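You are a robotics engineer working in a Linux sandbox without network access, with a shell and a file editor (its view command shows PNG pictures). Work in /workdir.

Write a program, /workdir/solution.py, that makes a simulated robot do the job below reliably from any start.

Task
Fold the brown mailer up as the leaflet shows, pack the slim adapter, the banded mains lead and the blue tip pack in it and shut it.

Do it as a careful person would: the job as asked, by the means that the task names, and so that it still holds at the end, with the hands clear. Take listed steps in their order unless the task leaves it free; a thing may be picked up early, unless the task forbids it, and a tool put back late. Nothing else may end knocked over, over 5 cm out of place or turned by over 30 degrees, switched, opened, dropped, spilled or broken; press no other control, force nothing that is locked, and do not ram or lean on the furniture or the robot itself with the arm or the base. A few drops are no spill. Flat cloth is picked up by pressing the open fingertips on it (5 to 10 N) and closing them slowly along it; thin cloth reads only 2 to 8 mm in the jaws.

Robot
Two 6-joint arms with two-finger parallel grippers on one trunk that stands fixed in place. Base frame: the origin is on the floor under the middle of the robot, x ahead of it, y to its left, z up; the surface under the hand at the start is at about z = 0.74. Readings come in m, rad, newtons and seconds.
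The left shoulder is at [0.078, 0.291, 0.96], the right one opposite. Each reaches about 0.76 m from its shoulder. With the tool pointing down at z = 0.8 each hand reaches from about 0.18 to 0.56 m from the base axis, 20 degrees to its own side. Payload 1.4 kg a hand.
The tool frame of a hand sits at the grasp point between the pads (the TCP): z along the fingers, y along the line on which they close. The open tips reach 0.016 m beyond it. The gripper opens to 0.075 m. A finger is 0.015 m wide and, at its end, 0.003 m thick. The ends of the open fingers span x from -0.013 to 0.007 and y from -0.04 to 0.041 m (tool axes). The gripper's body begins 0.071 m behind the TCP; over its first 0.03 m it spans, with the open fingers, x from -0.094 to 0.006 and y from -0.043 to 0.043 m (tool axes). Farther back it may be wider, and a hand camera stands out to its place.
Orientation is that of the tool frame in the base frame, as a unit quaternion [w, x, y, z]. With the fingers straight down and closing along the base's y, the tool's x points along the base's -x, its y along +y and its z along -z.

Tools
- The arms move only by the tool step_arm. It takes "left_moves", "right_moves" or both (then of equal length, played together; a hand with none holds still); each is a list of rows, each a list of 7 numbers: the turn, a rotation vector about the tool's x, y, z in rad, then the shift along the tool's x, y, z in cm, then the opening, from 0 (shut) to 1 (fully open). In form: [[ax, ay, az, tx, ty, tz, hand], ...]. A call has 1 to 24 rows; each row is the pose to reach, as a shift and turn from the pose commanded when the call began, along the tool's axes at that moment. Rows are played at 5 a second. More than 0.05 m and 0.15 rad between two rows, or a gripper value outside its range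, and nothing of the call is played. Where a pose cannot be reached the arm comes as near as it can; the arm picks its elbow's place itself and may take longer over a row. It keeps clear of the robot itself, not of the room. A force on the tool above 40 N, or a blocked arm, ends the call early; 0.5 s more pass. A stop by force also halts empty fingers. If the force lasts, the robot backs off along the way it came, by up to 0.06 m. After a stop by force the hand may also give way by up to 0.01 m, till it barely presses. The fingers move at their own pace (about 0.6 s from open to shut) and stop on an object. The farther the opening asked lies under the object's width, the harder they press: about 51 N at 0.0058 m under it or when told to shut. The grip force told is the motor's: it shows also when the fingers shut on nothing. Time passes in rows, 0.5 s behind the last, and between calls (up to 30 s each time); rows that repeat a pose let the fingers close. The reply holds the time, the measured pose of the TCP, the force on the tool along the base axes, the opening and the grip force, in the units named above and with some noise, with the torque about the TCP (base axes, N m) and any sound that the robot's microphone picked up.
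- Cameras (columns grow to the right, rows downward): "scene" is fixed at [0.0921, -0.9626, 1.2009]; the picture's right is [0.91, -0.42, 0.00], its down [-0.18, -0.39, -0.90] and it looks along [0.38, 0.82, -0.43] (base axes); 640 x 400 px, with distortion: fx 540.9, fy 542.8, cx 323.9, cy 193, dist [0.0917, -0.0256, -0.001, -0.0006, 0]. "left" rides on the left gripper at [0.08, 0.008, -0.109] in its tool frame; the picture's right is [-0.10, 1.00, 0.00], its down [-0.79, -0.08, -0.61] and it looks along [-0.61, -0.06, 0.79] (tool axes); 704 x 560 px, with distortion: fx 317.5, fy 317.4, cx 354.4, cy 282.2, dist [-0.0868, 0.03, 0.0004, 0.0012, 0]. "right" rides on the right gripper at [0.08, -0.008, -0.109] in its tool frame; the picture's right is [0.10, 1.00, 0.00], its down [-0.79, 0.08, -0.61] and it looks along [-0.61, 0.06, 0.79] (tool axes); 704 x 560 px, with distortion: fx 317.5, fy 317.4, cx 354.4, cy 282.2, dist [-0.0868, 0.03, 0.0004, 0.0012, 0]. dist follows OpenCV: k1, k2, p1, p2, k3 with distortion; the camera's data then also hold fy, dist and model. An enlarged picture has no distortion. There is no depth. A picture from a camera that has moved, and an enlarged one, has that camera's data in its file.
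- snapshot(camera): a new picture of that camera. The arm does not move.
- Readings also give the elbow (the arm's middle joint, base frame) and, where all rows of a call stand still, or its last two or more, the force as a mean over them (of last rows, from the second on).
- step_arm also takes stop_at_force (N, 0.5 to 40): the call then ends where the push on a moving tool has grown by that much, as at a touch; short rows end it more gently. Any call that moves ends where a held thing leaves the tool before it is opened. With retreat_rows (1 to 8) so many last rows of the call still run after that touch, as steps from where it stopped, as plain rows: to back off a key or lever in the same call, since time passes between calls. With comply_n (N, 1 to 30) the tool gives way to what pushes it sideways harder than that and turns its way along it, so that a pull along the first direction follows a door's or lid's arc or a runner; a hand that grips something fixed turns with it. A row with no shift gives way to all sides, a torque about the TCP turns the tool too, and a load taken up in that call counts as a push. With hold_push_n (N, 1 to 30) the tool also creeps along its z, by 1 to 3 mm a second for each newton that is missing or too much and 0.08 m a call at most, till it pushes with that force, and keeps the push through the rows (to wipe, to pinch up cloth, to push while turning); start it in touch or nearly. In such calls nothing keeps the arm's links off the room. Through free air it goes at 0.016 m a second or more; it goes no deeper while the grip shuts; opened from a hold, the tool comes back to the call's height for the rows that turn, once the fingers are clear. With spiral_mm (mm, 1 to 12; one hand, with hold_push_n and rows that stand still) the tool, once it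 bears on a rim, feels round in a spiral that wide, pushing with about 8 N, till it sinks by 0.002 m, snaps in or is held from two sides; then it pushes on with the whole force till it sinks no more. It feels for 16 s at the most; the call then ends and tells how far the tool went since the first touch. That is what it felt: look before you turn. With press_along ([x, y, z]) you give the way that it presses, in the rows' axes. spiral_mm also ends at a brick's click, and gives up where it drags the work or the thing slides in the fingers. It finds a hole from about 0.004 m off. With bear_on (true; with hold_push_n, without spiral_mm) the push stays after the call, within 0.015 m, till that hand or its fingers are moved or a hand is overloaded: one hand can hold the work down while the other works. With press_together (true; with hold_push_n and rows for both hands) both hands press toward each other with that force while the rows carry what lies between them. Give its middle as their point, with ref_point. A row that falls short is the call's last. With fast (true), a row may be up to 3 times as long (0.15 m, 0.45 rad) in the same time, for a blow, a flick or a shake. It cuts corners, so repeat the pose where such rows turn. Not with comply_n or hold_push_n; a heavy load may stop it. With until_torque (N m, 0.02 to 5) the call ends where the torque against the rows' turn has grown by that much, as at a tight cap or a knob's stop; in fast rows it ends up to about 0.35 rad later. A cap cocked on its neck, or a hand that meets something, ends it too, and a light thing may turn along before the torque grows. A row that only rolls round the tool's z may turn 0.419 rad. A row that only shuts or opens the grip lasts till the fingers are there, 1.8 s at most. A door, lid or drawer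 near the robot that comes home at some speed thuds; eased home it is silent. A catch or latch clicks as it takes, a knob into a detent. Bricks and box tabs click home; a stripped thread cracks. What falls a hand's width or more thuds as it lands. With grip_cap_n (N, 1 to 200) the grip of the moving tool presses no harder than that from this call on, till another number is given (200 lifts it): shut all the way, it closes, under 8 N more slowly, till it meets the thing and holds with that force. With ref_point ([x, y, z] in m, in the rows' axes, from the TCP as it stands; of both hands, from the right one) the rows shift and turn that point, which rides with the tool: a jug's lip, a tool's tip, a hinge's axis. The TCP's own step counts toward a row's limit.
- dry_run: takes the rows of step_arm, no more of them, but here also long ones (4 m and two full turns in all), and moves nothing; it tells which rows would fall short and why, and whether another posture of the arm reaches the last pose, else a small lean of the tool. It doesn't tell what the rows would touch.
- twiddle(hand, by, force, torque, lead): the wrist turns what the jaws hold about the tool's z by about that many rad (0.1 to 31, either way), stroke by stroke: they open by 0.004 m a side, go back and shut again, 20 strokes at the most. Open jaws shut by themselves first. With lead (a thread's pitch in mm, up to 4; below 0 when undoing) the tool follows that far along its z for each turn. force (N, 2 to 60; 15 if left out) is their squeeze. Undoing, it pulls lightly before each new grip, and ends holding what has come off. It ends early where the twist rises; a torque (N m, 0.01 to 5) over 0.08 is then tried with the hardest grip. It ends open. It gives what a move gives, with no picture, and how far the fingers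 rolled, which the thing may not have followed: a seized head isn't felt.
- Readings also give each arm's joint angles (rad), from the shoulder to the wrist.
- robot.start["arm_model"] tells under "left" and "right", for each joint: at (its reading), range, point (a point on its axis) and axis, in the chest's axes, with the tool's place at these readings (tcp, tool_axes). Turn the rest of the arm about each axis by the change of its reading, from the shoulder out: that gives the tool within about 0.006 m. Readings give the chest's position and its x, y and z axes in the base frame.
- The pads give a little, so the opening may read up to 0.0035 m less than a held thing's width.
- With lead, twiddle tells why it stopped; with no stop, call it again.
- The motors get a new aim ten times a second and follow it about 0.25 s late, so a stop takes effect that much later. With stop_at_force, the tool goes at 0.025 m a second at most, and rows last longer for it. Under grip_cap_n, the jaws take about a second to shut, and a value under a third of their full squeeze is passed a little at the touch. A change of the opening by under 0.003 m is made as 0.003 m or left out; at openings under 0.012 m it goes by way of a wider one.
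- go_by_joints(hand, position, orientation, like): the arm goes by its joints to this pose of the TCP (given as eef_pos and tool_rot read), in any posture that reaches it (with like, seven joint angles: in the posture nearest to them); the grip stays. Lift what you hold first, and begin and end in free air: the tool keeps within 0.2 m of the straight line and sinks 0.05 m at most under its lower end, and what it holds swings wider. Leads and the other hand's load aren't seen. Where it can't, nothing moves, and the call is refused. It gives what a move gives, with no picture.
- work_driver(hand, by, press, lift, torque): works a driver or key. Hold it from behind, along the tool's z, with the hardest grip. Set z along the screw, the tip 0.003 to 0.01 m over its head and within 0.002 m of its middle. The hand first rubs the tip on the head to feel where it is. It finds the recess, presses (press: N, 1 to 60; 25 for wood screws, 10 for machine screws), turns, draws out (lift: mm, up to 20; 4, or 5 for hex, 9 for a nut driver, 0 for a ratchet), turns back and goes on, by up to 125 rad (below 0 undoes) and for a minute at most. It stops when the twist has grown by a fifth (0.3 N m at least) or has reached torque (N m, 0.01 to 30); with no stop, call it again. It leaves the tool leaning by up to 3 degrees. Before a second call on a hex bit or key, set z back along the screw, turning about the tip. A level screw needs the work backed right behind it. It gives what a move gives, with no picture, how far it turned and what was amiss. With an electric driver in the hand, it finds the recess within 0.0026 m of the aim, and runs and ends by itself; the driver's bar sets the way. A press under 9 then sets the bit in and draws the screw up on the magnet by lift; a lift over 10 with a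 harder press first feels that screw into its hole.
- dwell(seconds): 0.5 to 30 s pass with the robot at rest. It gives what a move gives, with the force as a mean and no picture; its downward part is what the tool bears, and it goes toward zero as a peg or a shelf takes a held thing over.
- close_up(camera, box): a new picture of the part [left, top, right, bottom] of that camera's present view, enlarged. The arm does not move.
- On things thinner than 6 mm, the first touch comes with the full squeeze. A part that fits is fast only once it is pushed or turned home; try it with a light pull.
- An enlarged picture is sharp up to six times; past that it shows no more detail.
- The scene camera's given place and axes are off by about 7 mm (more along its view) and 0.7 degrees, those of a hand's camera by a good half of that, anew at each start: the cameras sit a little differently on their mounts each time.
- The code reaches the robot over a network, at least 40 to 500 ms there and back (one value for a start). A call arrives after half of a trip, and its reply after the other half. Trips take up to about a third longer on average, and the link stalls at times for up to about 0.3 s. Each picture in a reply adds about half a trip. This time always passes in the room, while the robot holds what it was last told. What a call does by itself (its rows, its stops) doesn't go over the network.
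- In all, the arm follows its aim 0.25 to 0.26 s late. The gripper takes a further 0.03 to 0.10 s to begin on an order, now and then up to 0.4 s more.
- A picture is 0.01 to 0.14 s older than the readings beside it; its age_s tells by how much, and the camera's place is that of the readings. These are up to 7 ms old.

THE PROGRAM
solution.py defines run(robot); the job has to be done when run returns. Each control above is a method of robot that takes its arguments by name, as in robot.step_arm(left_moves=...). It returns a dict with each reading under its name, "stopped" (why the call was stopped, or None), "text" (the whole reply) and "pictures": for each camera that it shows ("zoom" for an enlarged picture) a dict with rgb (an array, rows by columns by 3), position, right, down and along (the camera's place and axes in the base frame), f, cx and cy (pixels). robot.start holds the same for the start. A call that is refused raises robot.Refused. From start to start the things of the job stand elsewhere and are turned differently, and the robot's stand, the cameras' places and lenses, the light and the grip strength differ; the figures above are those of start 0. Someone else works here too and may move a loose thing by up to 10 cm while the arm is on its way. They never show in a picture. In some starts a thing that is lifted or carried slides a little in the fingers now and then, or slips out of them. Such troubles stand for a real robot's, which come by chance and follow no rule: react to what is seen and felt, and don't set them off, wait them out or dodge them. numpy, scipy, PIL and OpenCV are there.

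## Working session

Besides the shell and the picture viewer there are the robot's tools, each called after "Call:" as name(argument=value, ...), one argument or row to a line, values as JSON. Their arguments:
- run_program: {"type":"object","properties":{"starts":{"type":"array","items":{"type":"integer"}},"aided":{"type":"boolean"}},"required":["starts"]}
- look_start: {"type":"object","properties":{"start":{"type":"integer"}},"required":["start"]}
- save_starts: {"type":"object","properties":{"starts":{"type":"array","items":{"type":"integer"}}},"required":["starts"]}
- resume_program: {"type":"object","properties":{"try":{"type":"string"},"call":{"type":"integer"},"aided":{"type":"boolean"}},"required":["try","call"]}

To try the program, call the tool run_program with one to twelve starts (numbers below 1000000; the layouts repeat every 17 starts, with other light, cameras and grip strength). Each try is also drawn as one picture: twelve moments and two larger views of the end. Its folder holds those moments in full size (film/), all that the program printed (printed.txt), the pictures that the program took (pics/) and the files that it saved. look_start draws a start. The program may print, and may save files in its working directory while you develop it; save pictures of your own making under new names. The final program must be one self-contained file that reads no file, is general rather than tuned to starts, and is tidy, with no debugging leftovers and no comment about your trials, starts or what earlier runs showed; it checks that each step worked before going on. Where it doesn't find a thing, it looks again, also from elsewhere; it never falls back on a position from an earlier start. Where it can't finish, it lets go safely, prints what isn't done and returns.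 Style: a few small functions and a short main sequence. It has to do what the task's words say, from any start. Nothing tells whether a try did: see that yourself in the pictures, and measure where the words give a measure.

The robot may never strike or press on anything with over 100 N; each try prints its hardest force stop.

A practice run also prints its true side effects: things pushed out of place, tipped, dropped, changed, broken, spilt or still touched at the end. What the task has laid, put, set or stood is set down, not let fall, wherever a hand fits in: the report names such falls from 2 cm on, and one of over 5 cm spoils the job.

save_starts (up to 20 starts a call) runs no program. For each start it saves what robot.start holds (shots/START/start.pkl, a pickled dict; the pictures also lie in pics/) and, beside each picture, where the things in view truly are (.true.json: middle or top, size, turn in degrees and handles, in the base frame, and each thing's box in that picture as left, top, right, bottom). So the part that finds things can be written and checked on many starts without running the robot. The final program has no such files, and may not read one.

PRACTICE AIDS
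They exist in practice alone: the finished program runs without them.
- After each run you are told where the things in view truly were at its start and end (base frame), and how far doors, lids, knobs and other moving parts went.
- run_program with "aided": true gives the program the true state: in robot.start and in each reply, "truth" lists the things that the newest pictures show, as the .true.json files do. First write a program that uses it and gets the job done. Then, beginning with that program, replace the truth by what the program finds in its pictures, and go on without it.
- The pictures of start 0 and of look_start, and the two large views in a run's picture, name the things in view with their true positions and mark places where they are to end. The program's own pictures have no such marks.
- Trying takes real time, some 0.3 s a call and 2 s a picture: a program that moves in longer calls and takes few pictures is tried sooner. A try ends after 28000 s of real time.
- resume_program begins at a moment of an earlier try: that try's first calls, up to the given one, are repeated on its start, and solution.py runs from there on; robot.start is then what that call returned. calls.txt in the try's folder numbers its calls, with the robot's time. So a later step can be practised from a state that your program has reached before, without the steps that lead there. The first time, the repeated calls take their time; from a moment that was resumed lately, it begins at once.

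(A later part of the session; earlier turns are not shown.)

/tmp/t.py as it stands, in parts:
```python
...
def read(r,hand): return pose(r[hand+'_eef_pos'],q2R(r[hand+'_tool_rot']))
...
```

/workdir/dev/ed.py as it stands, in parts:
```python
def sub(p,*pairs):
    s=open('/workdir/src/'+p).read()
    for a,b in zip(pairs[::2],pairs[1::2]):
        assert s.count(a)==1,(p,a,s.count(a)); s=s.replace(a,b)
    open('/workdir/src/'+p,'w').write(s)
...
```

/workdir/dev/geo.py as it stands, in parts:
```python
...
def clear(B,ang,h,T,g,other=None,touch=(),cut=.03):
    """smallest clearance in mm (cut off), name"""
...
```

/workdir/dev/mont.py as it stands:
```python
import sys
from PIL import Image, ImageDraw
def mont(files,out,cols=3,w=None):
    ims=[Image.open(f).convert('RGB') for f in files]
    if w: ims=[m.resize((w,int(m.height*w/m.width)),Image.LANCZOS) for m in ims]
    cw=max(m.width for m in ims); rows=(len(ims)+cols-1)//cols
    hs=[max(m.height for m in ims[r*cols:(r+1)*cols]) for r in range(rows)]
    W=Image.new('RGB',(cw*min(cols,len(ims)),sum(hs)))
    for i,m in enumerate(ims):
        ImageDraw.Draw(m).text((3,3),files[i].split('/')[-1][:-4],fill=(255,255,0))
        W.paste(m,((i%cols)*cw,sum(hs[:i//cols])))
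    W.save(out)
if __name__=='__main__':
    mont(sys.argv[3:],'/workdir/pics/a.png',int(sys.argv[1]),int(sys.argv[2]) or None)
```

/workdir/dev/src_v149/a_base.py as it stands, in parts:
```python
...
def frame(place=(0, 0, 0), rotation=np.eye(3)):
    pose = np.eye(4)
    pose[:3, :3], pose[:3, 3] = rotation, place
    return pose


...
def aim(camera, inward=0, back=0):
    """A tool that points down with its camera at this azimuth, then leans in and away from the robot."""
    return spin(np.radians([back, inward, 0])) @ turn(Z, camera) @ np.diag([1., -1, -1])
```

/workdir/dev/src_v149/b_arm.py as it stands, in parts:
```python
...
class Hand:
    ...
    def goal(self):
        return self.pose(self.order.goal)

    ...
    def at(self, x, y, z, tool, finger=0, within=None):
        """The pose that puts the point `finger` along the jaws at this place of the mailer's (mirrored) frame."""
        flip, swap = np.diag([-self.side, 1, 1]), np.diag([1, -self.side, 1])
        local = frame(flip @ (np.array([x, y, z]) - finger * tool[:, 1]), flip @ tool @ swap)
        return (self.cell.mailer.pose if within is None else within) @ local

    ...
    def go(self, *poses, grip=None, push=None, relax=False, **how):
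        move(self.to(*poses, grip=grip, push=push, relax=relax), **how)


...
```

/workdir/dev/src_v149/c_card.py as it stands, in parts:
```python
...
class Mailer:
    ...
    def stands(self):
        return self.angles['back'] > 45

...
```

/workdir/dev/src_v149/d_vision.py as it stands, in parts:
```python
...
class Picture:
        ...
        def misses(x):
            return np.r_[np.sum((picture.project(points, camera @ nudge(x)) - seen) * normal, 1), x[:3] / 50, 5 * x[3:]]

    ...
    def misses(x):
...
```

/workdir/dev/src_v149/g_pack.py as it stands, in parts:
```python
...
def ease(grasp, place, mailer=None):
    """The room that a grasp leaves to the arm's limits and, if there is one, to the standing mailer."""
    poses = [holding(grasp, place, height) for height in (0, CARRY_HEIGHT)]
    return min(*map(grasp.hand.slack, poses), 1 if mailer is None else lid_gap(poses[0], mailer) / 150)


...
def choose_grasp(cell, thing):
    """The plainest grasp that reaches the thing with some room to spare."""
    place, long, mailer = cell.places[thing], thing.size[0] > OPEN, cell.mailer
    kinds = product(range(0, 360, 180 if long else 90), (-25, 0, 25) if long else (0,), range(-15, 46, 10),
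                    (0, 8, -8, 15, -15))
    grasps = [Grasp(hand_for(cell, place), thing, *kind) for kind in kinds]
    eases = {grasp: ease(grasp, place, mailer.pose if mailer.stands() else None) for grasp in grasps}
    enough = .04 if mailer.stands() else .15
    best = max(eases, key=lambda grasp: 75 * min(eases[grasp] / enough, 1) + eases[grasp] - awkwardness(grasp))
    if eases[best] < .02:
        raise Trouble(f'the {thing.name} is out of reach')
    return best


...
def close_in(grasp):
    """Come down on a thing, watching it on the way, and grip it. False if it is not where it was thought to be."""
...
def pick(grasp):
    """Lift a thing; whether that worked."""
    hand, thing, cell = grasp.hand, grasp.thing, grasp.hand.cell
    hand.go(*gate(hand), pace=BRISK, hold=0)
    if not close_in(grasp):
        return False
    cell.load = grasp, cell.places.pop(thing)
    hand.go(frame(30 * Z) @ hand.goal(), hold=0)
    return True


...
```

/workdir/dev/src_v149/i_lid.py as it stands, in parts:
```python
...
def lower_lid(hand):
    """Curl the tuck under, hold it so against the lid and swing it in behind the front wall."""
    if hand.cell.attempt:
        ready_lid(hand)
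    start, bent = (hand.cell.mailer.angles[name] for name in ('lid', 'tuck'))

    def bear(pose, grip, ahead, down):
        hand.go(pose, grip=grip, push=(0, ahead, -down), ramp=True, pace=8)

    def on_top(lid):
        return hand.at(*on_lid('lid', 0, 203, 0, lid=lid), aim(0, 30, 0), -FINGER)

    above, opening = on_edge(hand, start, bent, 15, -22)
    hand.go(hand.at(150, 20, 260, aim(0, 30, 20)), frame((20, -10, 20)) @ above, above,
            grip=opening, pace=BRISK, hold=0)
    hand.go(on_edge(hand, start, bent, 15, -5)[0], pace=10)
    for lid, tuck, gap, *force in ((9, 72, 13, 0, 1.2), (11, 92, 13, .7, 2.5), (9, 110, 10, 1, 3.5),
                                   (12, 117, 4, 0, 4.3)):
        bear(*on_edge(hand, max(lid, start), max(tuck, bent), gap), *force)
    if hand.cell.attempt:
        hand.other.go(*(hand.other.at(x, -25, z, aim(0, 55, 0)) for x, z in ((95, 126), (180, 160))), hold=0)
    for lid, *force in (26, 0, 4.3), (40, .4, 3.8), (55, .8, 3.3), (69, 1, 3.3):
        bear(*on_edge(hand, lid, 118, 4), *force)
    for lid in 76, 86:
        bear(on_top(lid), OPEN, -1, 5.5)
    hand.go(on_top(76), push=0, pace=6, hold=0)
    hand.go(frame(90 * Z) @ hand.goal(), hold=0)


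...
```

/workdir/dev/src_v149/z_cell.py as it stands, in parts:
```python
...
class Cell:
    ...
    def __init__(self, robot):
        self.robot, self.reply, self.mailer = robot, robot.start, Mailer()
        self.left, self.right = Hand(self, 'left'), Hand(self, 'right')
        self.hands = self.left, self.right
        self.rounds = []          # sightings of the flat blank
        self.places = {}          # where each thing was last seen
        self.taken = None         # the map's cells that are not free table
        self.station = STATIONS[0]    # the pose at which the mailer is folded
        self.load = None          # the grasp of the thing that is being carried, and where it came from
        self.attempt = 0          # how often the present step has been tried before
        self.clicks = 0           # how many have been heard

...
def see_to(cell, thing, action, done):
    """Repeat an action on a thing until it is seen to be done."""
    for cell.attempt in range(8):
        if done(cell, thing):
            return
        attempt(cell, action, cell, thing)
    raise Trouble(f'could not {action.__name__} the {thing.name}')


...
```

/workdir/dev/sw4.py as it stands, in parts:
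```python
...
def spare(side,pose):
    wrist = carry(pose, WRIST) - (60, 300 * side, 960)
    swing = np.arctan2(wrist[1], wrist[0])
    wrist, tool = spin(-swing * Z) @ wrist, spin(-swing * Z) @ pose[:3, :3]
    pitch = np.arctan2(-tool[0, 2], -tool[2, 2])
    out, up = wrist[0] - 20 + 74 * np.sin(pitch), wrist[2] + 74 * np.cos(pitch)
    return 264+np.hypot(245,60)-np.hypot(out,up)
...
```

```bash
cd /workdir && ls runs/149_start82/pics | grep png | tail -22 | tr '\n' ' '; for s in 85 77 66; do tail -26 runs/149_start$s/calls.txt | awk '{printf "%s:%.1f ", substr($4,1,2), $2-p; p=$2} END {print ""}'; done; sed -n 536,554p runs/149_start82/calls.txt | awk '{printf "%s:%.1f ", substr($4,1,2), $2-p; p=$2} END {print ""}'; P=runs/149_start82/pics; cd dev; python3 mont.py 2 704 ../$P/588_left.png ../$P/589_right.png ../$P/606_left.png ../$P/607_right.png ../runs/149_start82/film/10_838s.png ../runs/149_start82/film/11_951s.png; cat h_lidfail.py; cat harness.py | head -90
```

```text
533_right.png 535_right.png 537_right.png 546_right.png 550_left.png 551_right.png 563_left.png 564_right.png 577_left.png 578_right.png 588_left.png 589_right.png 606_left.png 607_right.png 614_left.png 615_right.png 622_left.png 623_right.png 631_left.png 632_right.png 639_left.png 640_right.png st:919.9 st:1.6 st:1.3 st:1.4 st:2.2 st:1.7 st:1.7 st:1.8 st:2.5 st:1.3 st:1.3 st:1.7 st:3.4 sn:0.3 sn:0.3 st:5.2 st:1.9 st:1.3 st:1.4 st:1.1 st:1.1 st:1.5 st:2.3 st:3.4 sn:0.2 sn:0.3 
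st:826.2 st:1.7 st:1.8 st:1.8 st:1.7 st:1.6 st:1.7 st:1.7 st:2.4 st:1.3 st:1.2 st:1.7 st:3.3 sn:0.2 sn:0.2 st:4.4 st:1.9 st:1.2 st:1.3 st:1.1 st:1.0 st:1.5 st:2.3 st:3.3 sn:0.1 sn:0.3 
st:846.2 st:1.4 st:1.2 st:1.7 st:2.2 st:1.6 st:1.6 st:1.6 st:2.5 st:1.2 st:1.2 st:1.6 st:3.3 sn:0.1 sn:0.2 st:4.5 st:1.8 st:1.2 st:1.2 st:1.0 st:1.0 st:1.5 st:2.2 st:3.2 sn:0.2 sn:0.1 
sn:872.0 st:6.2 st:1.3 st:1.6 st:1.4 st:1.8 st:1.7 st:2.2 st:1.6 st:1.7 st:1.6 st:2.4 st:1.3 st:1.2 st:1.6 st:3.3 sn:0.1 sn:0.2 st:2.8 
_oe=on_edge
def on_edge(hand,lid,tuck,gap,off=0):
    if hand.cell.attempt==0:
        if int(D.cell.robot.start['t'])%2==MODE:
            if lid>=69: raise Trouble('test')
        elif lid>=9 and off==0: tuck=min(tuck,62)
    return _oe(hand,lid,tuck,gap,off)
MODE=0


# ================= dev harness (never part of the final program)
import pickle,time,traceback,sys
np.set_printoptions(precision=1,suppress=True,linewidth=200)
class D: log=[]; tag=''; calls=0; truth={}; G=np.eye(4); states={}; moves=[]; t0=time.time()
_call=Cell.call
def call(self,control,**k):
    r=_call(self,control,**k); D.calls+=1
    for t in r.get('truth') or []: D.truth['brown mailer tuck flap' if 'tuck' in t['name'] else t['name']]=t
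    D.fresh=r.get('truth')
    if r.get('stopped'): D.notes.append(f"STOP {D.calls} {r['stopped'][15:70]}")
    if 'heard' in r.get('text',''): D.notes.append(str(D.calls)+r['text'][r['text'].index('heard')+6:][:40].split('\n')[0])
    if 'out of reach' in r.get('text',''): print('  SHORT',D.tag,D.calls,[l for l in r['text'].split('\n') if 'out of reach' in l][0][:190].replace('approached as far as the arm can',''))
    if control=='step_arm': D.moves.append((D.tag,D.calls,r['t'],{h.name:dict(where=h.where(),width=h.width,force=r[h.name+'_contact_force']) for h in self.hands if h.name+'_moves' in k},true_angles(),xyyaw(inv(self.mailer.pose)@D.G@true_pose()) if 'brown mailer' in D.truth else 0,D.truth.get('brown mailer',{}).get('tilt')))
    return r
Cell.call=call
_snapshot=snapshot
def snapshot(hand):
    p=_snapshot(hand); c=hand.cell
    D.log.append(dict(tag=D.tag,call=D.calls,hand=hand.name,shot=dict(p.shot,rgb=cv2.imencode('.png',p.shot['rgb'],[cv2.IMWRITE_PNG_COMPRESSION,1])[1]),q=p.joints,width=p.width,truth=D.fresh,errors=hand.errors.copy(),gains=hand.gains,mount=hand.given_mount,pose=c.mailer.pose.copy(),angles=dict(c.mailer.angles),G=D.G,places={t.name:v for t,v in c.places.items()}))
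    return p
_move=move
def move(*legs,**k):
    _move(*legs,**k); m=D.moves[-1][3]
    for l in legs:
        h=l.hand
        if h.name in m: m[h.name].update(miss=(inv(h.cell.mailer.pose)@h.pose()-inv(h.cell.mailer.pose)@h.goal())[:3,3]*(-h.side,1,1),dq=h.joints()-h.order.goal,travel=h.order.travel,push=h.order.push,how=k,rot=np.degrees(inv(h.cell.mailer.pose)[:3,:3]@unspin(h.pose()[:3,:3]@h.goal()[:3,:3].T))*(1,-h.side,-h.side))
def xyyaw(T): return np.r_[T[:2,3],heading(T)]
def true_pose():
    m=D.truth['brown mailer']; yaw=m['yaw']; a,b=(D.truth.get(f'brown mailer {s} outer wall') for s in('left','right'))
    if a and b:
        d=np.subtract(b['pivot'],a['pivot']); y=np.degrees(np.arctan2(d[1],d[0])); yaw=np.clip(y,yaw-.5,yaw+.5)
    return on_table(*(1000*np.array(m['centre'][:2])),yaw)
NAMES={n:'brown mailer '+{'front':'front wall','back':'back wall','tuck':'tuck flap'}.get(n,n.replace('wing','lid wing')) for n in list(PANELS)[1:]}
def true_angles(): return {n:D.truth[v]['now'] for n,v in NAMES.items() if v in D.truth}
def short(n): return 'floor' if n=='floor' else ''.join(w[0] for w in n.split())+('g' if 'wing' in n else '')
def fmt(A,ref): return ' '.join(f'{short(n)}{v:.0f}' for n,v in A.items() if abs(v-ref.get(n,0))>2.5)
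def save_state(c,i):
    D.states[i]=dict(call=D.calls,hands={h.name:{k:(tuple(v) if k=='order' else v) for k,v in vars(h).items() if k!='cell'} for h in c.hands},pose=c.mailer.pose,angles=dict(c.mailer.angles),places={t.name:v for t,v in c.places.items()},taken=None if c.taken is None else np.packbits(c.taken),station=c.station,G=D.G,truth=dict(D.truth))
def load_state(robot,S):
    c=_Cell.__new__(_Cell); c.load=None; c.robot,c.reply,c.mailer=robot,robot.start,Mailer(); c.rounds=[]; c.attempt=0; c.clicks=0
    for n,v in S['hands'].items():
        h=Hand.__new__(Hand); h.gains=np.ones(3,np.float32); vars(h).update(v,cell=c); h.order=Order(*h.order); setattr(c,n,h)
    c.hands=c.left,c.right; c.mailer.pose,c.mailer.angles=S['pose'],{'floor':0,**S['angles']}; c.places={t:S['places'][t.name] for t in THINGS if t.name in S['places']}
    c.taken=None if S['taken'] is None else np.unpackbits(S['taken'])[:len(MAP_X)*len(MAP_Y)].reshape(len(MAP_X),-1)>0
    c.station=S['station']; D.G=S['G']; D.calls=S['call']; D.truth=S['truth']; return c
def dump(): pickle.dump(D.log,open('log.pkl','wb')); pickle.dump(D.states,open('states.pkl','wb')); pickle.dump(D.moves,open('moves.pkl','wb'))
```

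View /workdir/pics/a.png

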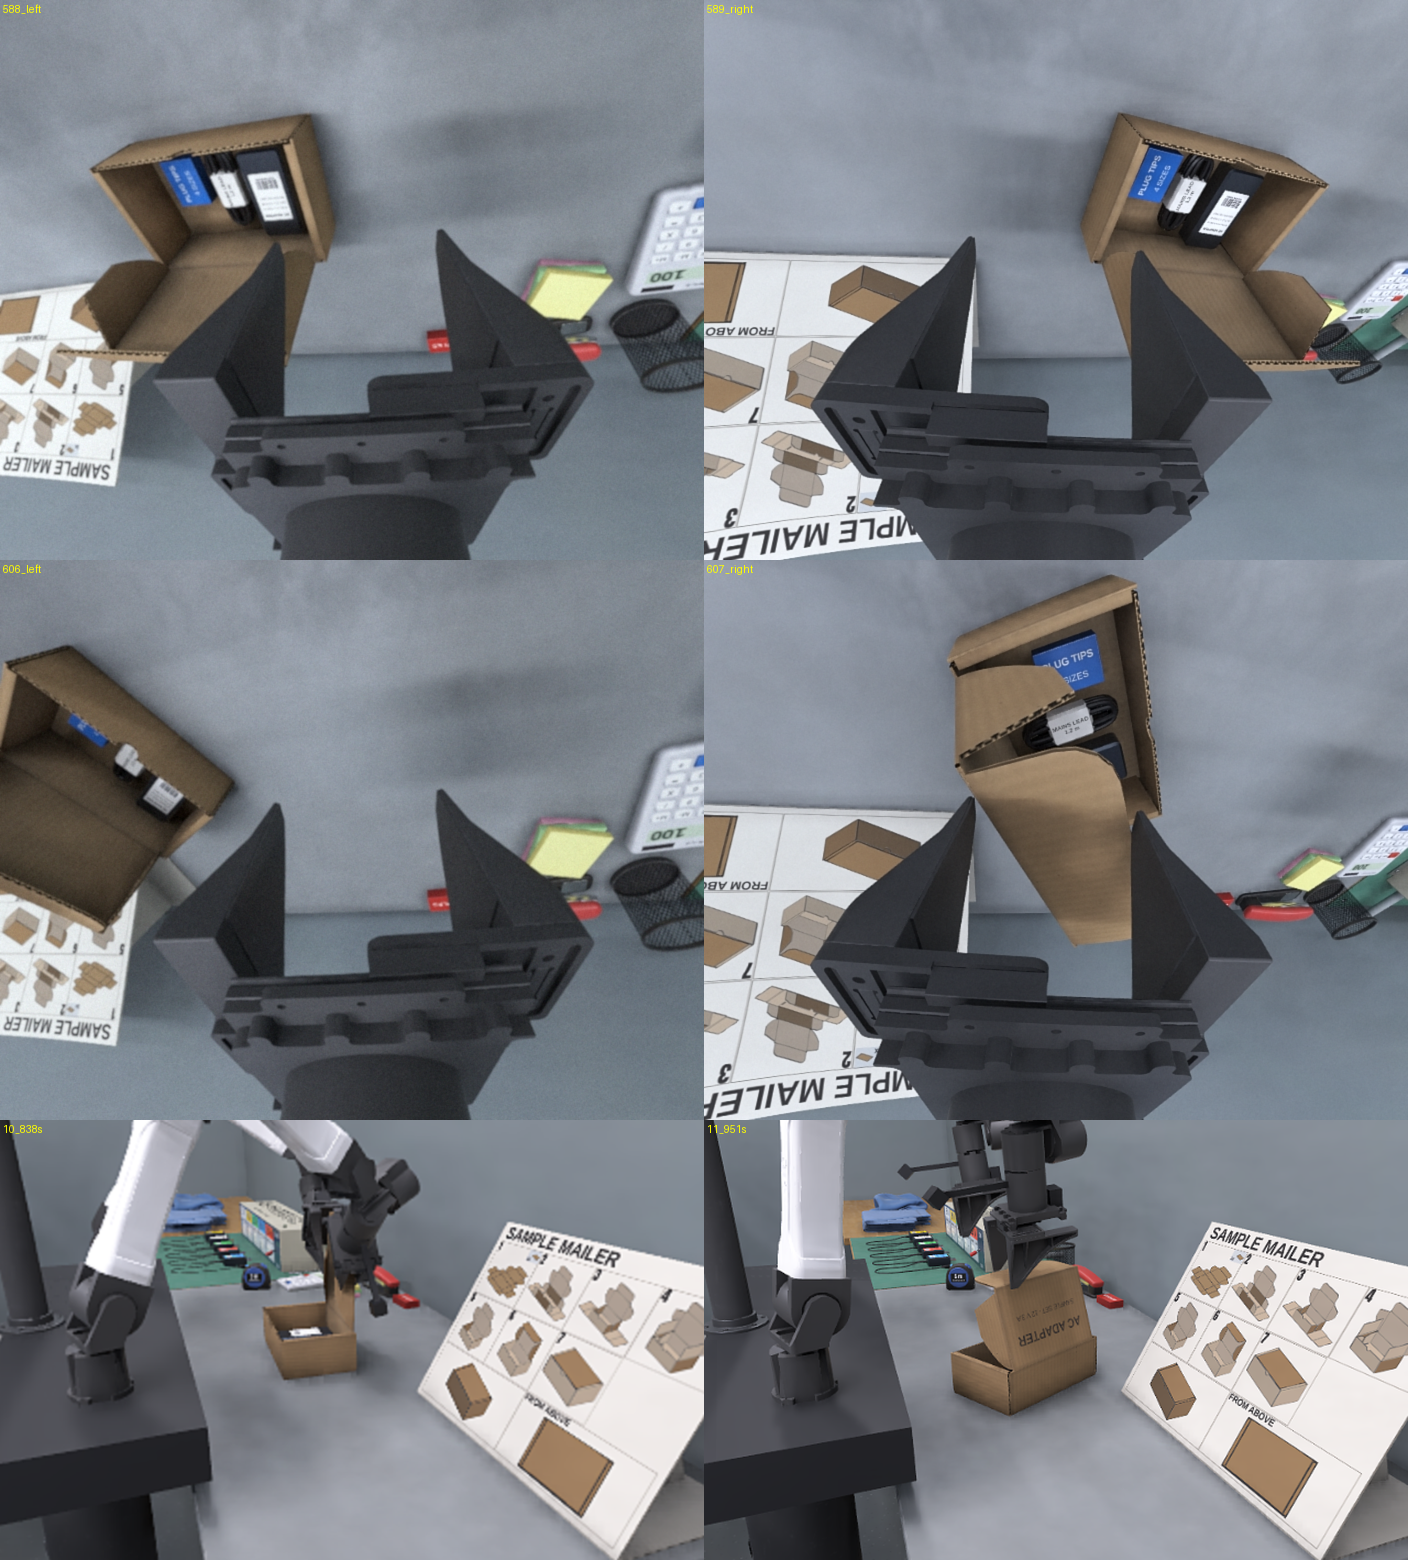

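```bash
cd /workdir && head -20 src/a_base.py && cat dev/sweep.py | head -60 && cat dev/h_truth.py && grep -l "lower_lid: test" runs/*/printed.txt | tail -8 && f=$(grep -l "lower_lid: test" runs/*/printed.txt | tail -1) && tail -20 $f | cut -c1-260; cat dev/h_slip.py dev/h_drift.py
```

```text
"""Fold a roll-end mailer from its flat blank, pack three things in it and shut it.

Lengths are in mm and forces in N; angles are in degrees, but joint angles in rad.
The mailer's frame lies on the table under the middle of its floor: x to the right, y toward
the lid, z up. Every step is written for the right hand; the left one plays its mirror image.
"""
from collections import namedtuple
from contextlib import suppress
from itertools import product

import cv2
import numpy as np
from numpy.linalg import inv, norm
from scipy import ndimage
from scipy.optimize import least_squares
from scipy.spatial.transform import Rotation

TABLE = 740.
X, Y, Z = np.eye(3)

"""offline: play the choreography on a perfect robot, check joints / gaps / leaflet"""
import sys,glob,numpy as np
import geo, base1
src=''.join(open(f'/workdir/src/{f}.py').read() for f in ['a_base','b_arm','c_card','h_fold','i_lid'])
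exec(src); feel_card=lambda *a:0; white_balance=lambda a:1; FLEX=0*FLEX; BACKLASH=0*BACKLASH
def Q(R): q=Rotation.from_matrix(R).as_quat(); return [q[3],*q[:3]]
class Cell:
    def __init__(s,x0,y0,yaw=-90):
        s.mailer=Mailer(); s.attempt=0; s.load=None; s.station=s.mailer.pose=on_table(x0,y0,yaw); s.reply={'pictures':{n:dict(rgb=0,right=X,down=Y,along=Z,position=X) for n in ('left','right')}}; s.rec=[]; s.told=[]; s.tag=''; s.calls=0; s.rows=0
        for n,sg in(('left',1),('right',-1)): s.put(n,frame((300,150*sg,1000),DOWN))
        s.hands=s.left,s.right=Hand(s,'left'),Hand(s,'right')
    def put(s,n,T): T=T@inv(TIP); s.reply.update({n+'_eef_pos':T[:3,3]/1000,n+'_tool_rot':Q(T[:3,:3]),n+'_gripper_width':.003})
    def call(s,name,**k): s.calls+=1; s.rows+=max(len(v) for v in k.values() if isinstance(v,list)); return dict(stopped=None,text='')
_move,_st=move,stations
def stations(legs,pace,least):
    rows=_st(legs,pace,least); c=legs[0].hand.cell
    for r in rows:
        d={h.name:(h.goal(),h.opening) for h in(c.left,c.right)}; d.update({l.hand.name:(p,l.grip) for l,p in zip(legs,r)}); c.rec.append((c.tag,d))
    return rows
_or=orders
def orders(legs,rows):
    t=_or(legs,rows); c=legs[0].hand.cell
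    c.told+=[(c.tag,l.hand.name,o.told,l.grip,l.hand.order.push) for r in t for l,o in zip(legs,r)]
    return t
def move(*legs,**k):
    _move(*legs,**k)
    for l in legs: l.hand.cell.put(l.hand.name,l.hand.goal())
def look(c,e=(),hands=()): rest(*(hands or c.hands)); c.mailer.angles.update(e)
def play(c):
    L,R=c.left,c.right
    def S(f,*a,r=True):
        c.tag=f.__name__+':'+''.join(h.name[0] for h in a if isinstance(h,Hand)); f(*a)
        if r: c.tag+='>rest'; rest(L,R)
    S(rest,L,R)
    for h in(R,L): S(prise_flap,h); S(prise_back_ear,h)
    S(prise_front,R); c.mailer.angles['front']=12; S(raise_front,R); c.mailer.angles['front']=42; S(raise_front,R)
    for h in(R,L): S(fold_front_ear,h)
    S(right_front,R)
    for h in(R,L): S(fold_back_ear,h)
    c.mailer.angles['front']=87; S(fold_side,R); c.mailer.angles['back']=50; S(raise_back,L); c.mailer.angles['right outer wall']=90; S(fold_side,L); S(seat_walls,L,R); c.mailer.angles.update(tuck=53,lid=2)
    S(bend_wings,L,R); S(crease_wings,L,R); c.mailer.angles['tuck']=0; S(bend_tuck,R); c.mailer.angles['tuck']=59; S(lower_lid,R); c.mailer.angles.update(lid=54,tuck=56); c.attempt=1; S(lower_lid,R); S(press_lid,R)
def M(T): T=T@inv(TIP); T=T.copy(); T[:3,3]/=1000; return T
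def leaf(x,y): return [np.array([[x+dx,y+dy,.74+dz] for dx,dz in((0,0),(.14,.265),(.18,0)) for dy in(0,-.4)])]
if __name__=='__main__':
  for x0,y0 in eval(sys.argv[1]):
    c=Cell(x0,y0)
    try: play(c)
    except Trouble as e: print('TROUBLE',c.tag,e)
    print('==',x0,y0,'calls',c.calls,'rows',c.rows); out={}
    for tag,d in c.rec:
        A={h:geo.arm_parts(h,M(T),g/75) for h,(T,g) in d.items()}; o=out.setdefault(tag,dict(m=(9,''),arm=1,plate=1,leaf=1))
        for h in d:
            q=base1.ik(h,M(d[h][0])); q=LOW if q is None else q; mm=np.minimum(q-LOW,HIGH-q); o['m']=min(o['m'],(base1.margin(h,M(d[h][0])),h[0]+str(mm.argmin()+1))); o['plate']=min(o['plate'],geo.gap(A[h][:-1],geo.PLATE)[0])
        o['arm']=min(o['arm'],geo.gap(A['left'],A['right'])[0]); lf=geo.gap(A['right'],leaf(.453,-.149))
        if lf[0]<o['leaf']: o['leaf'],o['lp']=lf[0],' '+geo.NAMES[lf[1]]+str((1000*M(d['right'][0])[:3,3]).round())
    for tag,h,T,g,_ in c.told:
        d=geo.gap(geo.arm_parts(h,M(T),g/75)[:-1],geo.PLATE); o=out[tag]; o['told']=min(o.get('told',(1,)),(d[0],h[0],geo.NAMES[d[1]])); o['ped']=min(o.get('ped',(99,)),(round(pedestal_gap(T)),h[0],*(carry(inv(c.station),T[:3,3])).round().astype(int).tolist()))
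    for t,o in out.items():
        s=(f" m{o['m'][0]:.2f}{o['m'][1]}" if o['m'][0]<.2 else '')+''.join(f" {k}{o[k]*1000:.0f}" for k,l in(('arm',.035),('plate',.04),('leaf',.025)) if o[k]<l)
        if o['told'][0]<.035: s+=f" told{o['told'][0]*1000:.0f}{o['told'][1:]}"
class Stop(BaseException): pass
D.step=0; D.depth=0
def unit(f,tag):
    def g(*a,**k):
        if D.depth: return f(*a,**k)
        i=D.step; D.step+=1
        if i<FIRST: return
        save_state(D.cell,i)
        if i>=LAST: raise Stop
        D.tag=f'{i}.{tag(*a)}'; D.depth=1
        try: return f(*a,**k)
        finally: D.depth=0
    return g
def gauge(c):
    if D.truth: D.G=c.mailer.pose@inv(true_pose())
    print('station',I(xyyaw(c.station)[:2]),'at',I(xyyaw(c.mailer.pose)),'gauge',I(xyyaw(c.mailer.pose)-xyyaw(true_pose())) if D.truth else '',[len(r) for r in c.rounds])
I=lambda a:','.join(str(int(round(v))) for v in np.atleast_1d(a))
_sq=square_blank
def square_blank(c): _sq(c); gauge(c)
survey=unit(survey,lambda c:'survey'); square_blank=unit(square_blank,lambda c:'square')
ensure=unit(ensure,lambda f,hands,*a:f.__name__+':'+''.join(h.name[0] for h in hands)); see_to=unit(see_to,lambda c,t,f,d:f.__name__+':'+t.name.split()[-1])
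_rest=rest
def rest(*h,**k):
    if D.depth or FIRST<=2: _rest(*h,**k)
_look=look
def look(c,expected=(),hands=()):
    before,old=dict(c.mailer.angles),c.mailer.pose; n=len(D.log); _look(c,expected,hands); A=c.mailer.angles; d=xyyaw(inv(old)@c.mailer.pose); s=''
    if D.truth:
        T,B=D.G@true_pose(),true_angles(); e=xyyaw(inv(T)@c.mailer.pose)
        for x in D.log[n:]: x['true']=(T,{**A,**B})
        s=(f' ERR {I(e)}' if max(abs(e[0]),abs(e[1]-1.5),3*abs(e[2]))>3.5 else '')+''.join(f' !{short(k)}{v:.0f}' for k,v in B.items() if abs(v-A[k])>(20 if 'top' in k else 4.5 if k in expected or k=='front' else 7))
    D.notes.append(f"{D.tag.split('.')[0]}"+(f'#{c.attempt}' if c.attempt else '')+' '+' '.join(f'{short(k)}{v:.0f}' for k,v in A.items() if abs(v-before[k])>3 or k in list(expected)[:1])+(f' moved {I(d)}' if max(abs(d[0]),abs(d[1]),3*abs(d[2]))>6 else '')+s+('' if len(D.log)-n<=2 else ' RELOOK'))
D.notes=[]
import builtins
def print(*a):
    if D.notes: builtins.print(' | '.join(D.notes)); D.notes.clear()
    builtins.print(*a)
_set_down=set_down
def set_down(g,place,*way):
    _set_down(g,place,*way); seen=g.hand.cell.places.get(g.thing); ok=seen is not None and agree(seen,place,14,12); t=D.truth.get(g.thing.name); c=g.hand.cell; off=''
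    if t: off=I(xyyaw(inv(place)@c.mailer.pose@inv(true_pose())@on_table(*(1000*np.array(t['centre'][:2])),t['yaw'])))+f" tilt{t['tilt']}"
    D.notes.append(f"set {g.thing.name.split()[-1]} {D.calls} {I(g[2:])} {'ok' if ok else 'NO'} off {off}"); return ok
_close_in=close_in
def close_in(g):
    was=g.hand.cell.places[g.thing]; ok=_close_in(g); now=g.hand.cell.places.get(g.thing)
    if not ok: D.notes.append(f"close_in failed {g.thing.name.split()[-1]} {D.calls} {I(xyyaw(was))}>{'' if now is None else I(xyyaw(now))}")
    return ok
_drag=drag_blank
def drag_blank(c): D.notes.append('drag '+I(xyyaw(inv(c.mailer.pose)@c.station))); _drag(c)
_cal=calibrate
def calibrate(c,r):
    m=_cal(c,r); D.notes.append(f'cal {m:.1f}'); return m
_Cell=Cell
def Cell(robot): D.cell=load_state(robot,STATES[min(STATES,key=lambda t:abs(t-robot.start['t']))]) if STATES else _Cell(robot); return D.cell
_run=run
def run(robot):
    try: _run(robot); save_state(D.cell,D.step)
    except Stop: pass
    except Exception: print('FAIL',D.tag,D.calls,[f"{f.name}:{f.lineno}" for f in traceback.extract_tb(sys.exc_info()[2])][2:],repr(sys.exc_info()[1]))
    dump(); print('t',round(D.cell.reply['t']),'calls',D.calls,'real',round(time.time()-D.t0))
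runs/124_start4/printed.txt
runs/126_start4/printed.txt
runs/128_start4/printed.txt
20 t56
lower_lid: test
21 l29 t68 moved 7,-7,-2 | 21#1 l5 moved 13,2,1 | 21#1 l90 t104 !t89 | 22 l90 !t88
The mailer is folded, packed and shut.
t 818 calls 531 real 219
_sd=set_down; D.slipped=set()
def set_down(g,place,*way):
    if g.thing.name not in D.slipped and len(way)>2:
        D.slipped.add(g.thing.name); h=g.hand; k=(THINGS.index(g.thing)+int(D.cell.robot.start['t']))%3
        poses=[way[:1],way[:2],way][k]; h.go(*poses,pace=BRISK,hold=0); h.go(grip=span(g)+8,hold=3); h.go(grip=0,hold=3)
        t=h.cell.call('snapshot',camera=h.name); t=D.truth.get(g.thing.name)
        print('dropped',g.thing.name,k,I(h.where()),t and (I(carry(inv(true_pose()),1000*np.array(t['centre']))),t['yaw'],t['tilt']))
        raise Trouble('test slip')
    return _sd(g,place,*way)
_sqb=square_blank
def square_blank(c):
    k=int(round(c.robot.start['left_eef_pos'][0]*1e4+c.robot.start['right_eef_pos'][1]*1e4))%5
    dx,dy,dw=((28,-12,6),(18,18,-6),(-8,-18,-6),(32,-8,5),(25,10,-5))[k]; D.nobox=k>2
    print('variant',k,dx,dy,dw,'nobox' if D.nobox else '')
    st=c.station; c.station=on_table(st[0,3]+dx,st[1,3]+dy,-90+dw)
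    try: _sqb(c)
    finally: c.station=st
_agree=agree
def agree(a,b,s,d): return (d==4.5 and D.nobox) or _agree(a,b,s,d)
```

```bash
cd /workdir && cat src/b_arm.py
```

```text
# ---------------------------------------------------------------- arms

LOW = np.array([-2.58, -1.535, .3, -1.535, .035, -2.059])
HIGH = np.array([3.01, 2.059, 3.054, 1.535, 3.106, 2.059])
STIFFNESS = np.array([80, 80, 80, 10, 10, 10]) * 1000.       # N mm per rad
FRICTION = np.array([.0073, .0078, .008, .02, .02, .015])    # rad by which an unloaded joint trails
LOAD_FRICTION = np.array([0, 2.3, 2.3, 6, 0, 0]) * 1e-6      # rad more per N mm
SAG = np.array([0, -.0025, -.0045, 0, 0, 0])
BACKLASH = np.array([.0022, 0, 0, 0, .0023, 0])              # rad by which a link trails its motor
FLEX = .11 / STIFFNESS                                       # rad per N mm that the readings don't show
MASSES = ((1, (0, 0, 132), 1.2), (2, (130, 0, 60), 1.), (3, (40, 0, -50), .4), (6, (-30, 0, -124), .9))
TIP = frame((0, 0, 14))      # the fingertips, from the TCP; all poses below are theirs
WRIST = np.array([-44, 0, -180.3])
BULK = [(x, y * sign, z) for sign in (1, -1) for x, y, z in      # corners of the jaws and of the camera
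        ((7, 68, -64), (7, 68, -100), (-94, 68, -64), (-94, 68, -100), (100, 14, -120), (100, 14, -148))]
PEDESTAL = np.array([166, 425, 862])     # its upper front corner
DOWN = np.diag([-1., 1, -1])
OPEN = 75.
FINGER = OPEN / 2
BRISK, STEADY = (35, 8), (20, 5.7)   # mm and degrees a row


def links(side, q):
    """The frames of the six joints and of the fingertips."""
    square = np.pi / 2
    steps = [((60, 300 * side, 960), -side * q[0] * Z), ((20, 0, 0), q[1] * Y), ((0, 0, 264), (q[2] - square) * Y),
             ((245, 0, 60), (q[3] - square) * Y), ((0, 0, -74), side * (q[4] - square) * X),
             ((0, 0, 0), side * q[5] * Z), (WRIST, np.pi * Y)]
    chain = [np.eye(4)]
    for place, vector in steps:
        chain.append(chain[-1] @ frame(place, spin(vector)))
    return chain[1:]


def joints_for(side, pose):
    """The joint angles of a fingertip pose; if it is too far away, those of the arm stretched toward it."""
    wrist = carry(pose, WRIST) - (60, 300 * side, 960)
    swing = np.arctan2(wrist[1], wrist[0])
    wrist, tool = spin(-swing * Z) @ wrist, spin(-swing * Z) @ pose[:3, :3]
    roll, pitch = np.arcsin(np.clip(tool[1, 2], -1, 1)), np.arctan2(-tool[0, 2], -tool[2, 2])
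    out, up = wrist[0] - 20 + 74 * np.sin(pitch), wrist[2] + 74 * np.cos(pitch)
    upper, fore = 264, np.hypot(245, 60)
    cosine = np.clip((out ** 2 + up ** 2 - upper ** 2 - fore ** 2) / (2 * upper * fore), -1, 1)
    bend = np.arccos(cosine)
    shoulder = np.arctan2(out, up) - np.arctan2(fore * np.sin(bend), upper + fore * cosine)
    elbow = bend + np.arctan2(60, 245)
    rest = (spin(pitch * Y) @ spin(roll * X)).T @ tool @ DOWN
    return np.array([-side * swing, shoulder, elbow, pitch + np.pi - shoulder - elbow,
                     np.pi / 2 + side * roll, side * np.arctan2(rest[1, 0], rest[0, 0])])


def jacobian(side, q):
    chain = links(side, q)
    axes = (-side * Z, Y, Y, Y, side * X, side * Z)
    axes = [link[:3, :3] @ axis for link, axis in zip(chain, axes)]
    return np.array([[*np.cross(axis, chain[6][:3, 3] - link[:3, 3]), *axis] for axis, link in zip(axes, chain)]).T


def gravity_load(side, q):
    chain, load = links(side, q), np.zeros(6)
    for link, middle, mass in MASSES:
        for j in range(1, min(link, 3) + 1):
            load[j] += np.cross(carry(chain[link], middle) - chain[j][:3, 3], 9.81 * mass * Z) @ chain[j][:3, 1]
    return load


def pedestal_gap(pose):
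    return (np.abs(carry(pose, BULK)) - PEDESTAL).max(1).min()


Leg = namedtuple('Leg', 'hand poses grip push relax')
Order = namedtuple('Order', 'told goal travel push')


class Hand:
    """One arm: where it truly is, where it is meant to be, and what it is told so that it gets there."""

    def __init__(self, cell, name):
        self.cell, self.name = cell, name
        self.side = 1 if name == 'left' else -1
        self.errors = np.zeros(18)       # of the shoulder's place, the joints' zeros and the camera's mount
        shot = cell.reply['pictures'][name]
        axes = Rotation.from_matrix(np.array([shot['right'], shot['down'], shot['along']]).T).as_matrix()
        self.given_mount = inv(self.reading()) @ frame(1000 * np.array(shot['position']), axes)
        self.gains = white_balance(shot['rgb'])
        self.opening = OPEN
        self.order, self.adrift = None, True
        self.take_stock()

    @property
    def other(self):
        return self.cell.right if self is self.cell.left else self.cell.left

    @property
    def width(self):
        return 1000 * self.cell.reply[self.name + '_gripper_width']

    def reading(self):
        w, x, y, z = self.cell.reply[self.name + '_tool_rot']
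        place = 1000 * np.array(self.cell.reply[self.name + '_eef_pos'])
        return frame(place, Rotation.from_quat([x, y, z, w]).as_matrix()) @ TIP

    def joints(self):
        """The links' angles, but for the errors of their zeros."""
        q = joints_for(self.side, self.reading())
        return q - FLEX * gravity_load(self.side, q) - BACKLASH * self.order.travel

    def take_stock(self):
        """Go on from where the arm stands; what it was last told is then known only roughly."""
        self.order, self.adrift = Order(self.reading(), None, np.zeros(6), np.zeros(6)), True
        self.order = self.order._replace(goal=self.joints())

    def anchor(self):
        """In free air: give the present order as an absolute pose, so that relative rows start from a known one."""
        if self.adrift:
            tcp = self.order.told @ inv(TIP)
            self.cell.call('go_by_joints', hand=self.name, position=(tcp[:3, 3] / 1000).tolist(),
                           orientation=np.roll(Rotation.from_matrix(tcp[:3, :3]).as_quat(), 1).tolist(),
                           like=self.cell.reply[self.name + '_joint angles'])
            self.adrift = False

    def stand(self, errors):
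        shoulder = frame((60, 300 * self.side, 960))
        return shoulder @ nudge(errors) @ inv(shoulder)

    def pose(self, q=None, errors=None):
        """The true fingertip pose at these joint angles."""
        q, errors = self.joints() if q is None else q, self.errors if errors is None else errors
        return self.stand(errors) @ links(self.side, q + errors[6:12])[6]

    def mount(self, errors=None):
        """The camera's true pose in the fingertips' frame."""
        return self.given_mount @ nudge((self.errors if errors is None else errors)[12:])

    def goal(self):
        return self.pose(self.order.goal)

    def slack(self, pose):
        """How far the joints stay from their limits at this pose, and the hand from the robot's pedestal."""
        q = joints_for(self.side, inv(self.stand(self.errors)) @ pose) - self.errors[6:12]
        if q[2] < LOW[2]:
            return -np.inf
        return min((q - LOW).min(), (HIGH - q).min(), pedestal_gap(links(self.side, q)[6]) / 150)

    def solve(self, pose):
        """The joint angles for a true pose; at a joint's limit or at full stretch the tool's lean gives way."""
        pose, zero = inv(self.stand(self.errors)) @ pose, self.errors[6:12]
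        q = joints_for(self.side, pose)
        low, high, weight = LOW + zero + .06, HIGH + zero - .06, np.array([1, 1, 1, 30, 30, 30])
        for _ in range(6 if (q < low).any() or (q > high).any() else 0):
            q = np.clip(q, low, high)
            free, now = (q > low) & (q < high), links(self.side, q)[6]
            miss = np.r_[(pose - now)[:3, 3], unspin(pose[:3, :3] @ now[:3, :3].T)]
            rates = jacobian(self.side, q)[:, free]
            q[free] += np.linalg.lstsq(rates * weight[:, None], weight * miss, rcond=None)[0]
        if q[2] <= low[2] and strides(links(self.side, q)[6], pose, 15, 30) > 1:
            raise Trouble(f'a place is out of the {self.name} hand\'s reach')
        return q - zero

    def lead(self, q, travel, push):
        """The order that makes the soft joints come to rest at q, pushing with this force and torque.

        Where that order would lie in the pedestal, the hand pushes less and leans away from it.
        """
        flip, axes = np.array([-self.side, 1, 1]), self.cell.mailer.pose[:3, :3]
        full = jacobian(self.side, q).T @ np.r_[axes @ (flip * push[:3]), axes @ (-self.side * flip * push[3:])]
        weight = gravity_load(self.side, q)
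        for give in np.linspace(0, 1, 41):
            torque = (1 - give) * full
            trail = FRICTION + BACKLASH + LOAD_FRICTION * np.abs(weight + torque)
            told = q + SAG + FLEX * weight + trail * travel + torque / STIFFNESS
            told = links(self.side, np.clip(told, LOW, HIGH))[6]
            told[:3, :3] = turn(Y, 12 * give) @ told[:3, :3]
            if pedestal_gap(told) > 1 + 3 * self.cell.attempt:
                break
        return Order(told, q, travel, push)

    def at(self, x, y, z, tool, finger=0, within=None):
        """The pose that puts the point `finger` along the jaws at this place of the mailer's (mirrored) frame."""
        flip, swap = np.diag([-self.side, 1, 1]), np.diag([1, -self.side, 1])
        local = frame(flip @ (np.array([x, y, z]) - finger * tool[:, 1]), flip @ tool @ swap)
        return (self.cell.mailer.pose if within is None else within) @ local

    def where(self, finger=0):
        return carry(inv(self.cell.mailer.pose) @ self.pose(), (0, -self.side * finger, 0)) * (-self.side, 1, 1)

    def to(self, *poses, grip=None, push=None, relax=False):
        """This hand's part in a move: poses to pass, the jaws' opening, and the force (and torque) to end with."""
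        push = self.order.push if push is None else np.r_[push, np.zeros(5)][:6]
        return Leg(self, poses or (self.goal(),), self.opening if grip is None else grip, push, relax)

    def go(self, *poses, grip=None, push=None, relax=False, **how):
        move(self.to(*poses, grip=grip, push=push, relax=relax), **how)


def stations(legs, pace, least):
    """The hands' poses row by row, in step with each other."""
    rows, last = [], [leg.hand.goal() for leg in legs]
    for i in range(max(len(leg.poses) for leg in legs)):
        ahead = [leg.poses[min(i, len(leg.poses) - 1)] for leg in legs]
        count = max(least, *(strides(a, b, *pace) for a, b in zip(last, ahead)))
        rows += [[between(a, b, (k + 1) / count) for a, b in zip(last, ahead)] for k in range(count)]
        last = ahead
    return rows


def orders(legs, rows):
    """What the hands are told row by row, with more rows where an order would jump or an elbow swing fast."""
    told, last = [], [leg.hand.order for leg in legs]
    for i, poses in enumerate(rows):
        share, ahead = (i + 1) / len(rows), []
        for leg, pose, before in zip(legs, poses, last):
            hand, q = leg.hand, leg.hand.solve(pose)
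            travel = np.clip(before.travel + (q - before.goal) / .003, -1, 1)
            ahead.append(hand.lead(q, hand.order.travel * (1 - share) if leg.relax else travel,
                                   hand.order.push + share * (leg.push - hand.order.push)))
        count = max(max(strides(a.told, b.told, 46, 8.3), 1 + int(((b.goal - a.goal)[2] / .25) ** 2))
                    for a, b in zip(last, ahead))
        told += [[b._replace(told=between(a.told, b.told, (k + 1) / count)) for a, b in zip(last, ahead)]
                 for k in range(count)]
        last = ahead
    return told


def row_of(hand, told, opening):
    step = TIP @ inv(hand.order.told) @ told @ inv(TIP)
    return [*unspin(step[:3, :3]).tolist(), *(step[:3, 3] / 10).tolist(), float(opening / OPEN)]


def move(*legs, pace=STEADY, hold=1, least=1, ramp=False, squeeze=None):
    """Play the legs together. `hold` rows wait at the end; with `ramp` the jaws move in step with the way."""
    cell = legs[0].hand.cell
    pace = (pace, STEADY[1]) if np.isscalar(pace) else pace
    told = orders(legs, stations(legs, pace, least))
    shares = [(i + 1) / len(told) if ramp else 1 for i in range(len(told))] + [1] * hold
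    openings = [[leg.hand.opening + share * (leg.grip - leg.hand.opening) for leg in legs] for share in shares]
    told += told[-1:] * hold
    for first in range(0, len(told), 24):
        part = list(zip(told, openings))[first:first + 24]
        rows = {leg.hand.name + '_moves': [row_of(leg.hand, row[i].told, jaws[i]) for row, jaws in part]
                for i, leg in enumerate(legs)}
        reply = cell.call('step_arm', **rows, **({'grip_cap_n': squeeze} if squeeze else {}))
        for leg, order, opening in zip(legs, *part[-1]):
            leg.hand.order, leg.hand.opening = order, opening
        if reply['stopped']:
            idle = [hand.to() for hand in cell.hands if hand.order.push.any() and hand.name + '_moves' not in rows]
            for hand in cell.hands:
                hand.take_stock()
            if cell.load or 'held thing' not in reply['stopped']:
                raise Trouble(reply['stopped'])
            return move(*(leg._replace(poses=leg.poses[-1:]) for leg in legs), *idle, pace=pace, hold=hold)
        for line in reply['text'].splitlines():
            if 'hand out of reach' in line:
                for leg in legs:
                    leg.hand.take_stock()
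                raise Trouble(line)
```

```bash
cd /workdir && python3 - <<'EOF'
exec(open('dev/ed.py').read())
sub('i_lid.py',"""    hand.go(frame(90 * Z) @ hand.goal(), hold=0)
""","""    hand.go(hand.at(0, -92, 125, aim(0, 30, 0)), hand.at(15, -95, 195, aim(0, 30, 5)),
            hand.at(150, -80, 205, aim(-15, 25, 10)), hold=0)
""")
sub('i_lid.py','''    """Curl the tuck under, hold it so against the lid and swing it in behind the front wall."""
''','''    """Curl the tuck under, hold it so against the lid and swing it in behind the front wall.

    The hand leaves by the front, where a lid that has sprung back cannot catch on it.
    """
''')
sub('a_base.py','from collections import namedtuple','from collections import Counter, namedtuple')
sub('z_cell.py',"""        self.attempt = 0 ""","""        self.misses = Counter()   # how often each grasp has failed since a thing was last lifted
        self.attempt = 0 """)
sub('g_pack.py','''    """The plainest grasp that reaches the thing with some room to spare."""''','''    """The plainest grasp that reaches the thing with some room to spare and has not failed too often."""''')
sub('g_pack.py',"""    eases = {grasp: ease(grasp, place, mailer.pose if mailer.stands() else None) for grasp in grasps}
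""","""    eases = {grasp: ease(grasp, place, mailer.pose if mailer.stands() else None)
             for grasp in grasps if cell.misses[grasp] < 3}
""")
sub('g_pack.py',"""    if not close_in(grasp):
        return False
""","""    if not close_in(grasp):
        cell.misses[grasp] += 1
        return False
    cell.misses.clear()
""")
sub('z_cell.py',"for cell.attempt in range(8):","for cell.attempt in range(9):")
EOF
sed -i 's/c.load=None;/c.load=None; c.misses=Counter();/' dev/harness.py
cd dev && timeout 250 python3 sweep.py "[(385,0),(365,80)]" | grep -E "==|lower_lid|TROUBLE|press_lid"; cat t44.py | head -30
```

```text
== 385 0 calls 366 rows 2060
   lower_lid:r  m0.17r4 PED(4, 'r', -5, -104, 98)
== 365 80 calls 366 rows 2055
   lower_lid:r  m0.01l6 plate39 told35('l', 'cam') PED(1, 'r', -5, -109, 102)
exec(open('off.py').read())
import re
src=open('../src/e_things.py').read()
exec(src[src.index('def fit_thing'):src.index('def find_thing')].replace("    stands_out =","    OUT.append(np.r_[xyyaw(inv(guess)@pose),white,inside,around])\n    stands_out ="))
base=thing_evidence; data=[]
for run in sorted(glob.glob('../runs/106_*')+glob.glob('../runs/114_*')):
    run=run.split('/')[-1]; txt=open(f'../runs/{run}/printed.txt').read(); c,L=load(run)
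    for th in LEAD,ADAPTER:
        for call in map(int,re.findall(r'set %s (\d+)'%th.name.split()[-1],txt)):
            if call>300: data+=[(run,th,c,e) for e in L if e['call']==call]
ims=[]
for dark in 0,.22,.28,.34:
    def thing_evidence(p,t):
        b,w=base(p,t); light=against_table(p)[0]
        return np.maximum(b,np.clip((dark-light)/.04,-1,1)*p.clear).astype(np.float32) if dark else b,w
    for th in LEAD,ADAPTER:
        OUT=[]; err=[]
        for run,t,c,e in data:
            if t is th:
                p=pic(c,e); berth=c.mailer.pose@frame((*t.berth,CARD),turn(Z,90)); fit_thing([p],t,berth); tr=xyyaw(inv(berth)@e['G']@truth_of(e,t.name)); tr[2]=(tr[2]+90)%180-90; err.append(OUT[-1][:3]-tr)
                if run=='114_start32' and t is LEAD or run=='106_start11' and t is LEAD: ims.append(np.dstack([(127+127*thing_evidence(p,t)[0]*in_sight(p,berth)).astype(np.uint8)]*3)[60:330,150:560])
        O=np.array(OUT); print(dark,th.name,len(O),'err',np.abs(err).max(0).round(),'inside',O[:,4].min().round(2),O[:,4].max().round(2),'contrast',(O[:,4]-O[:,5]).min().round(2),'white',(O[:,4]-O[:,3]).min().round(2))
grid(ims[0::2]+ims[1::2],4,300,['']*8)
```

```bash
cd /workdir && cat src/f_setup.py | grep -n "def find_things" -B3 -A60; ls shots | tr '\n' ' '
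```

```text
35-    raise Trouble('the flat blank was not found')
36-
37-
38:def find_things(cell, pictures, things):
39-    """Note where the things lie, looking again from elsewhere for any that the pictures don't show."""
40-    for thing in things:
41-        for shift in (0, 0, 0), (0, -30, 40), (0, 60, 20), None:
42-            place = find_thing(cell, pictures, thing)
43-            if place is not None:
44-                break
45-            if shift is None:
46-                raise Trouble(f'the {thing.name} was not found')
47-            pictures = tour(cell, WIDE_VIEWS[1:3], STATIONS[0] @ frame(shift))
48-        cell.places[thing] = place
49-
50-
51-def under_blank(*poses):
52-    return np.any([cover(pose, panel.corners) for pose in poses for panel in PANELS.values()], 0)
53-
54-
55-def distance_to(cells):
56-    return ndimage.distance_transform_edt(~cells) * CELL
57-
58-
59-def survey(cell):
60-    """Find everything, map the free table and choose the place at which to work."""
61-    pictures = study_blank(cell, WIDE_VIEWS, STATIONS[0])
62-    find_things(cell, pictures, (LEAD, ADAPTER, PACK))
63-    loose = [cover(place, footprint(thing, 22)) for thing, place in cell.places.items()]
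64-    free = bare_table(pictures) | (distance_to(under_blank(cell.mailer.pose)) <= 12) | np.any(loose, 0)
65-    cell.taken = ndimage.binary_opening(~free, iterations=1)
66-    behind = cell.taken & (MAP_X[:, None] > 380)
67-    cell.station = min(STATIONS, key=lambda station: (behind & cover(station, ROOM)).sum() + station[1, 3] / 20)
68-
69-
70-def way_of_blank(cell):
71-    return [between(cell.mailer.pose, cell.station, share) for share in np.linspace(0, 1, 7)]
72-
73-
74-def on_blank(hand, spot, blank, z=1):
75-    """The pose of a finger on a spot of the blank; the tool stays square to the robot."""
76-    return frame(hand.at(*spot, z, np.eye(3), within=blank)[:3, 3],
77-                 hand.at(0, 0, 0, aim(0, 10, 0), within=hand.cell.station)[:3, :3])
78-
79-
80-def drag_spot(hand, way):
81-    """The spot of the blank that the hand reaches best all along the way."""
82-    return max(DRAG_SPOTS, key=lambda spot: min(hand.slack(on_blank(hand, spot, blank)) for blank in way))
83-
84-
85-def drag_blank(cell):
86-    """Slide the flat blank to the working place with a fingertip of each hand."""
87-    way, hands = way_of_blank(cell), cell.hands
88-    paths = {h: [on_blank(h, drag_spot(h, way), blank) for blank in way] for h in hands}
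89-
90-    def left_to_go(hand):
91-        return (paths[hand][-1] - hand.pose())[:3, 3] * (1, 1, 0)
92-
93-    def pull(hand):
94-        ahead = (-hand.side, 1, 1) * (left_to_go(hand) @ way[0][:3, :3])
95-        return 5 * ahead / max(norm(ahead), 10) - 8 * Z
96-
97-    move(*(h.to(*(frame(z * Z) @ paths[h][0] for z in (110, 16)), grip=0) for h in hands), pace=BRISK, hold=0)
98-    move(*(h.to(paths[h][0]) for h in hands), pace=6, hold=0)
0 1 10 100 101 102 103 104 105 106 107 108 109 11 110 111 112 113 114 115 116 117 118 12 13 14 15 16 2 26 3 4 5 6 7 8 9 
```

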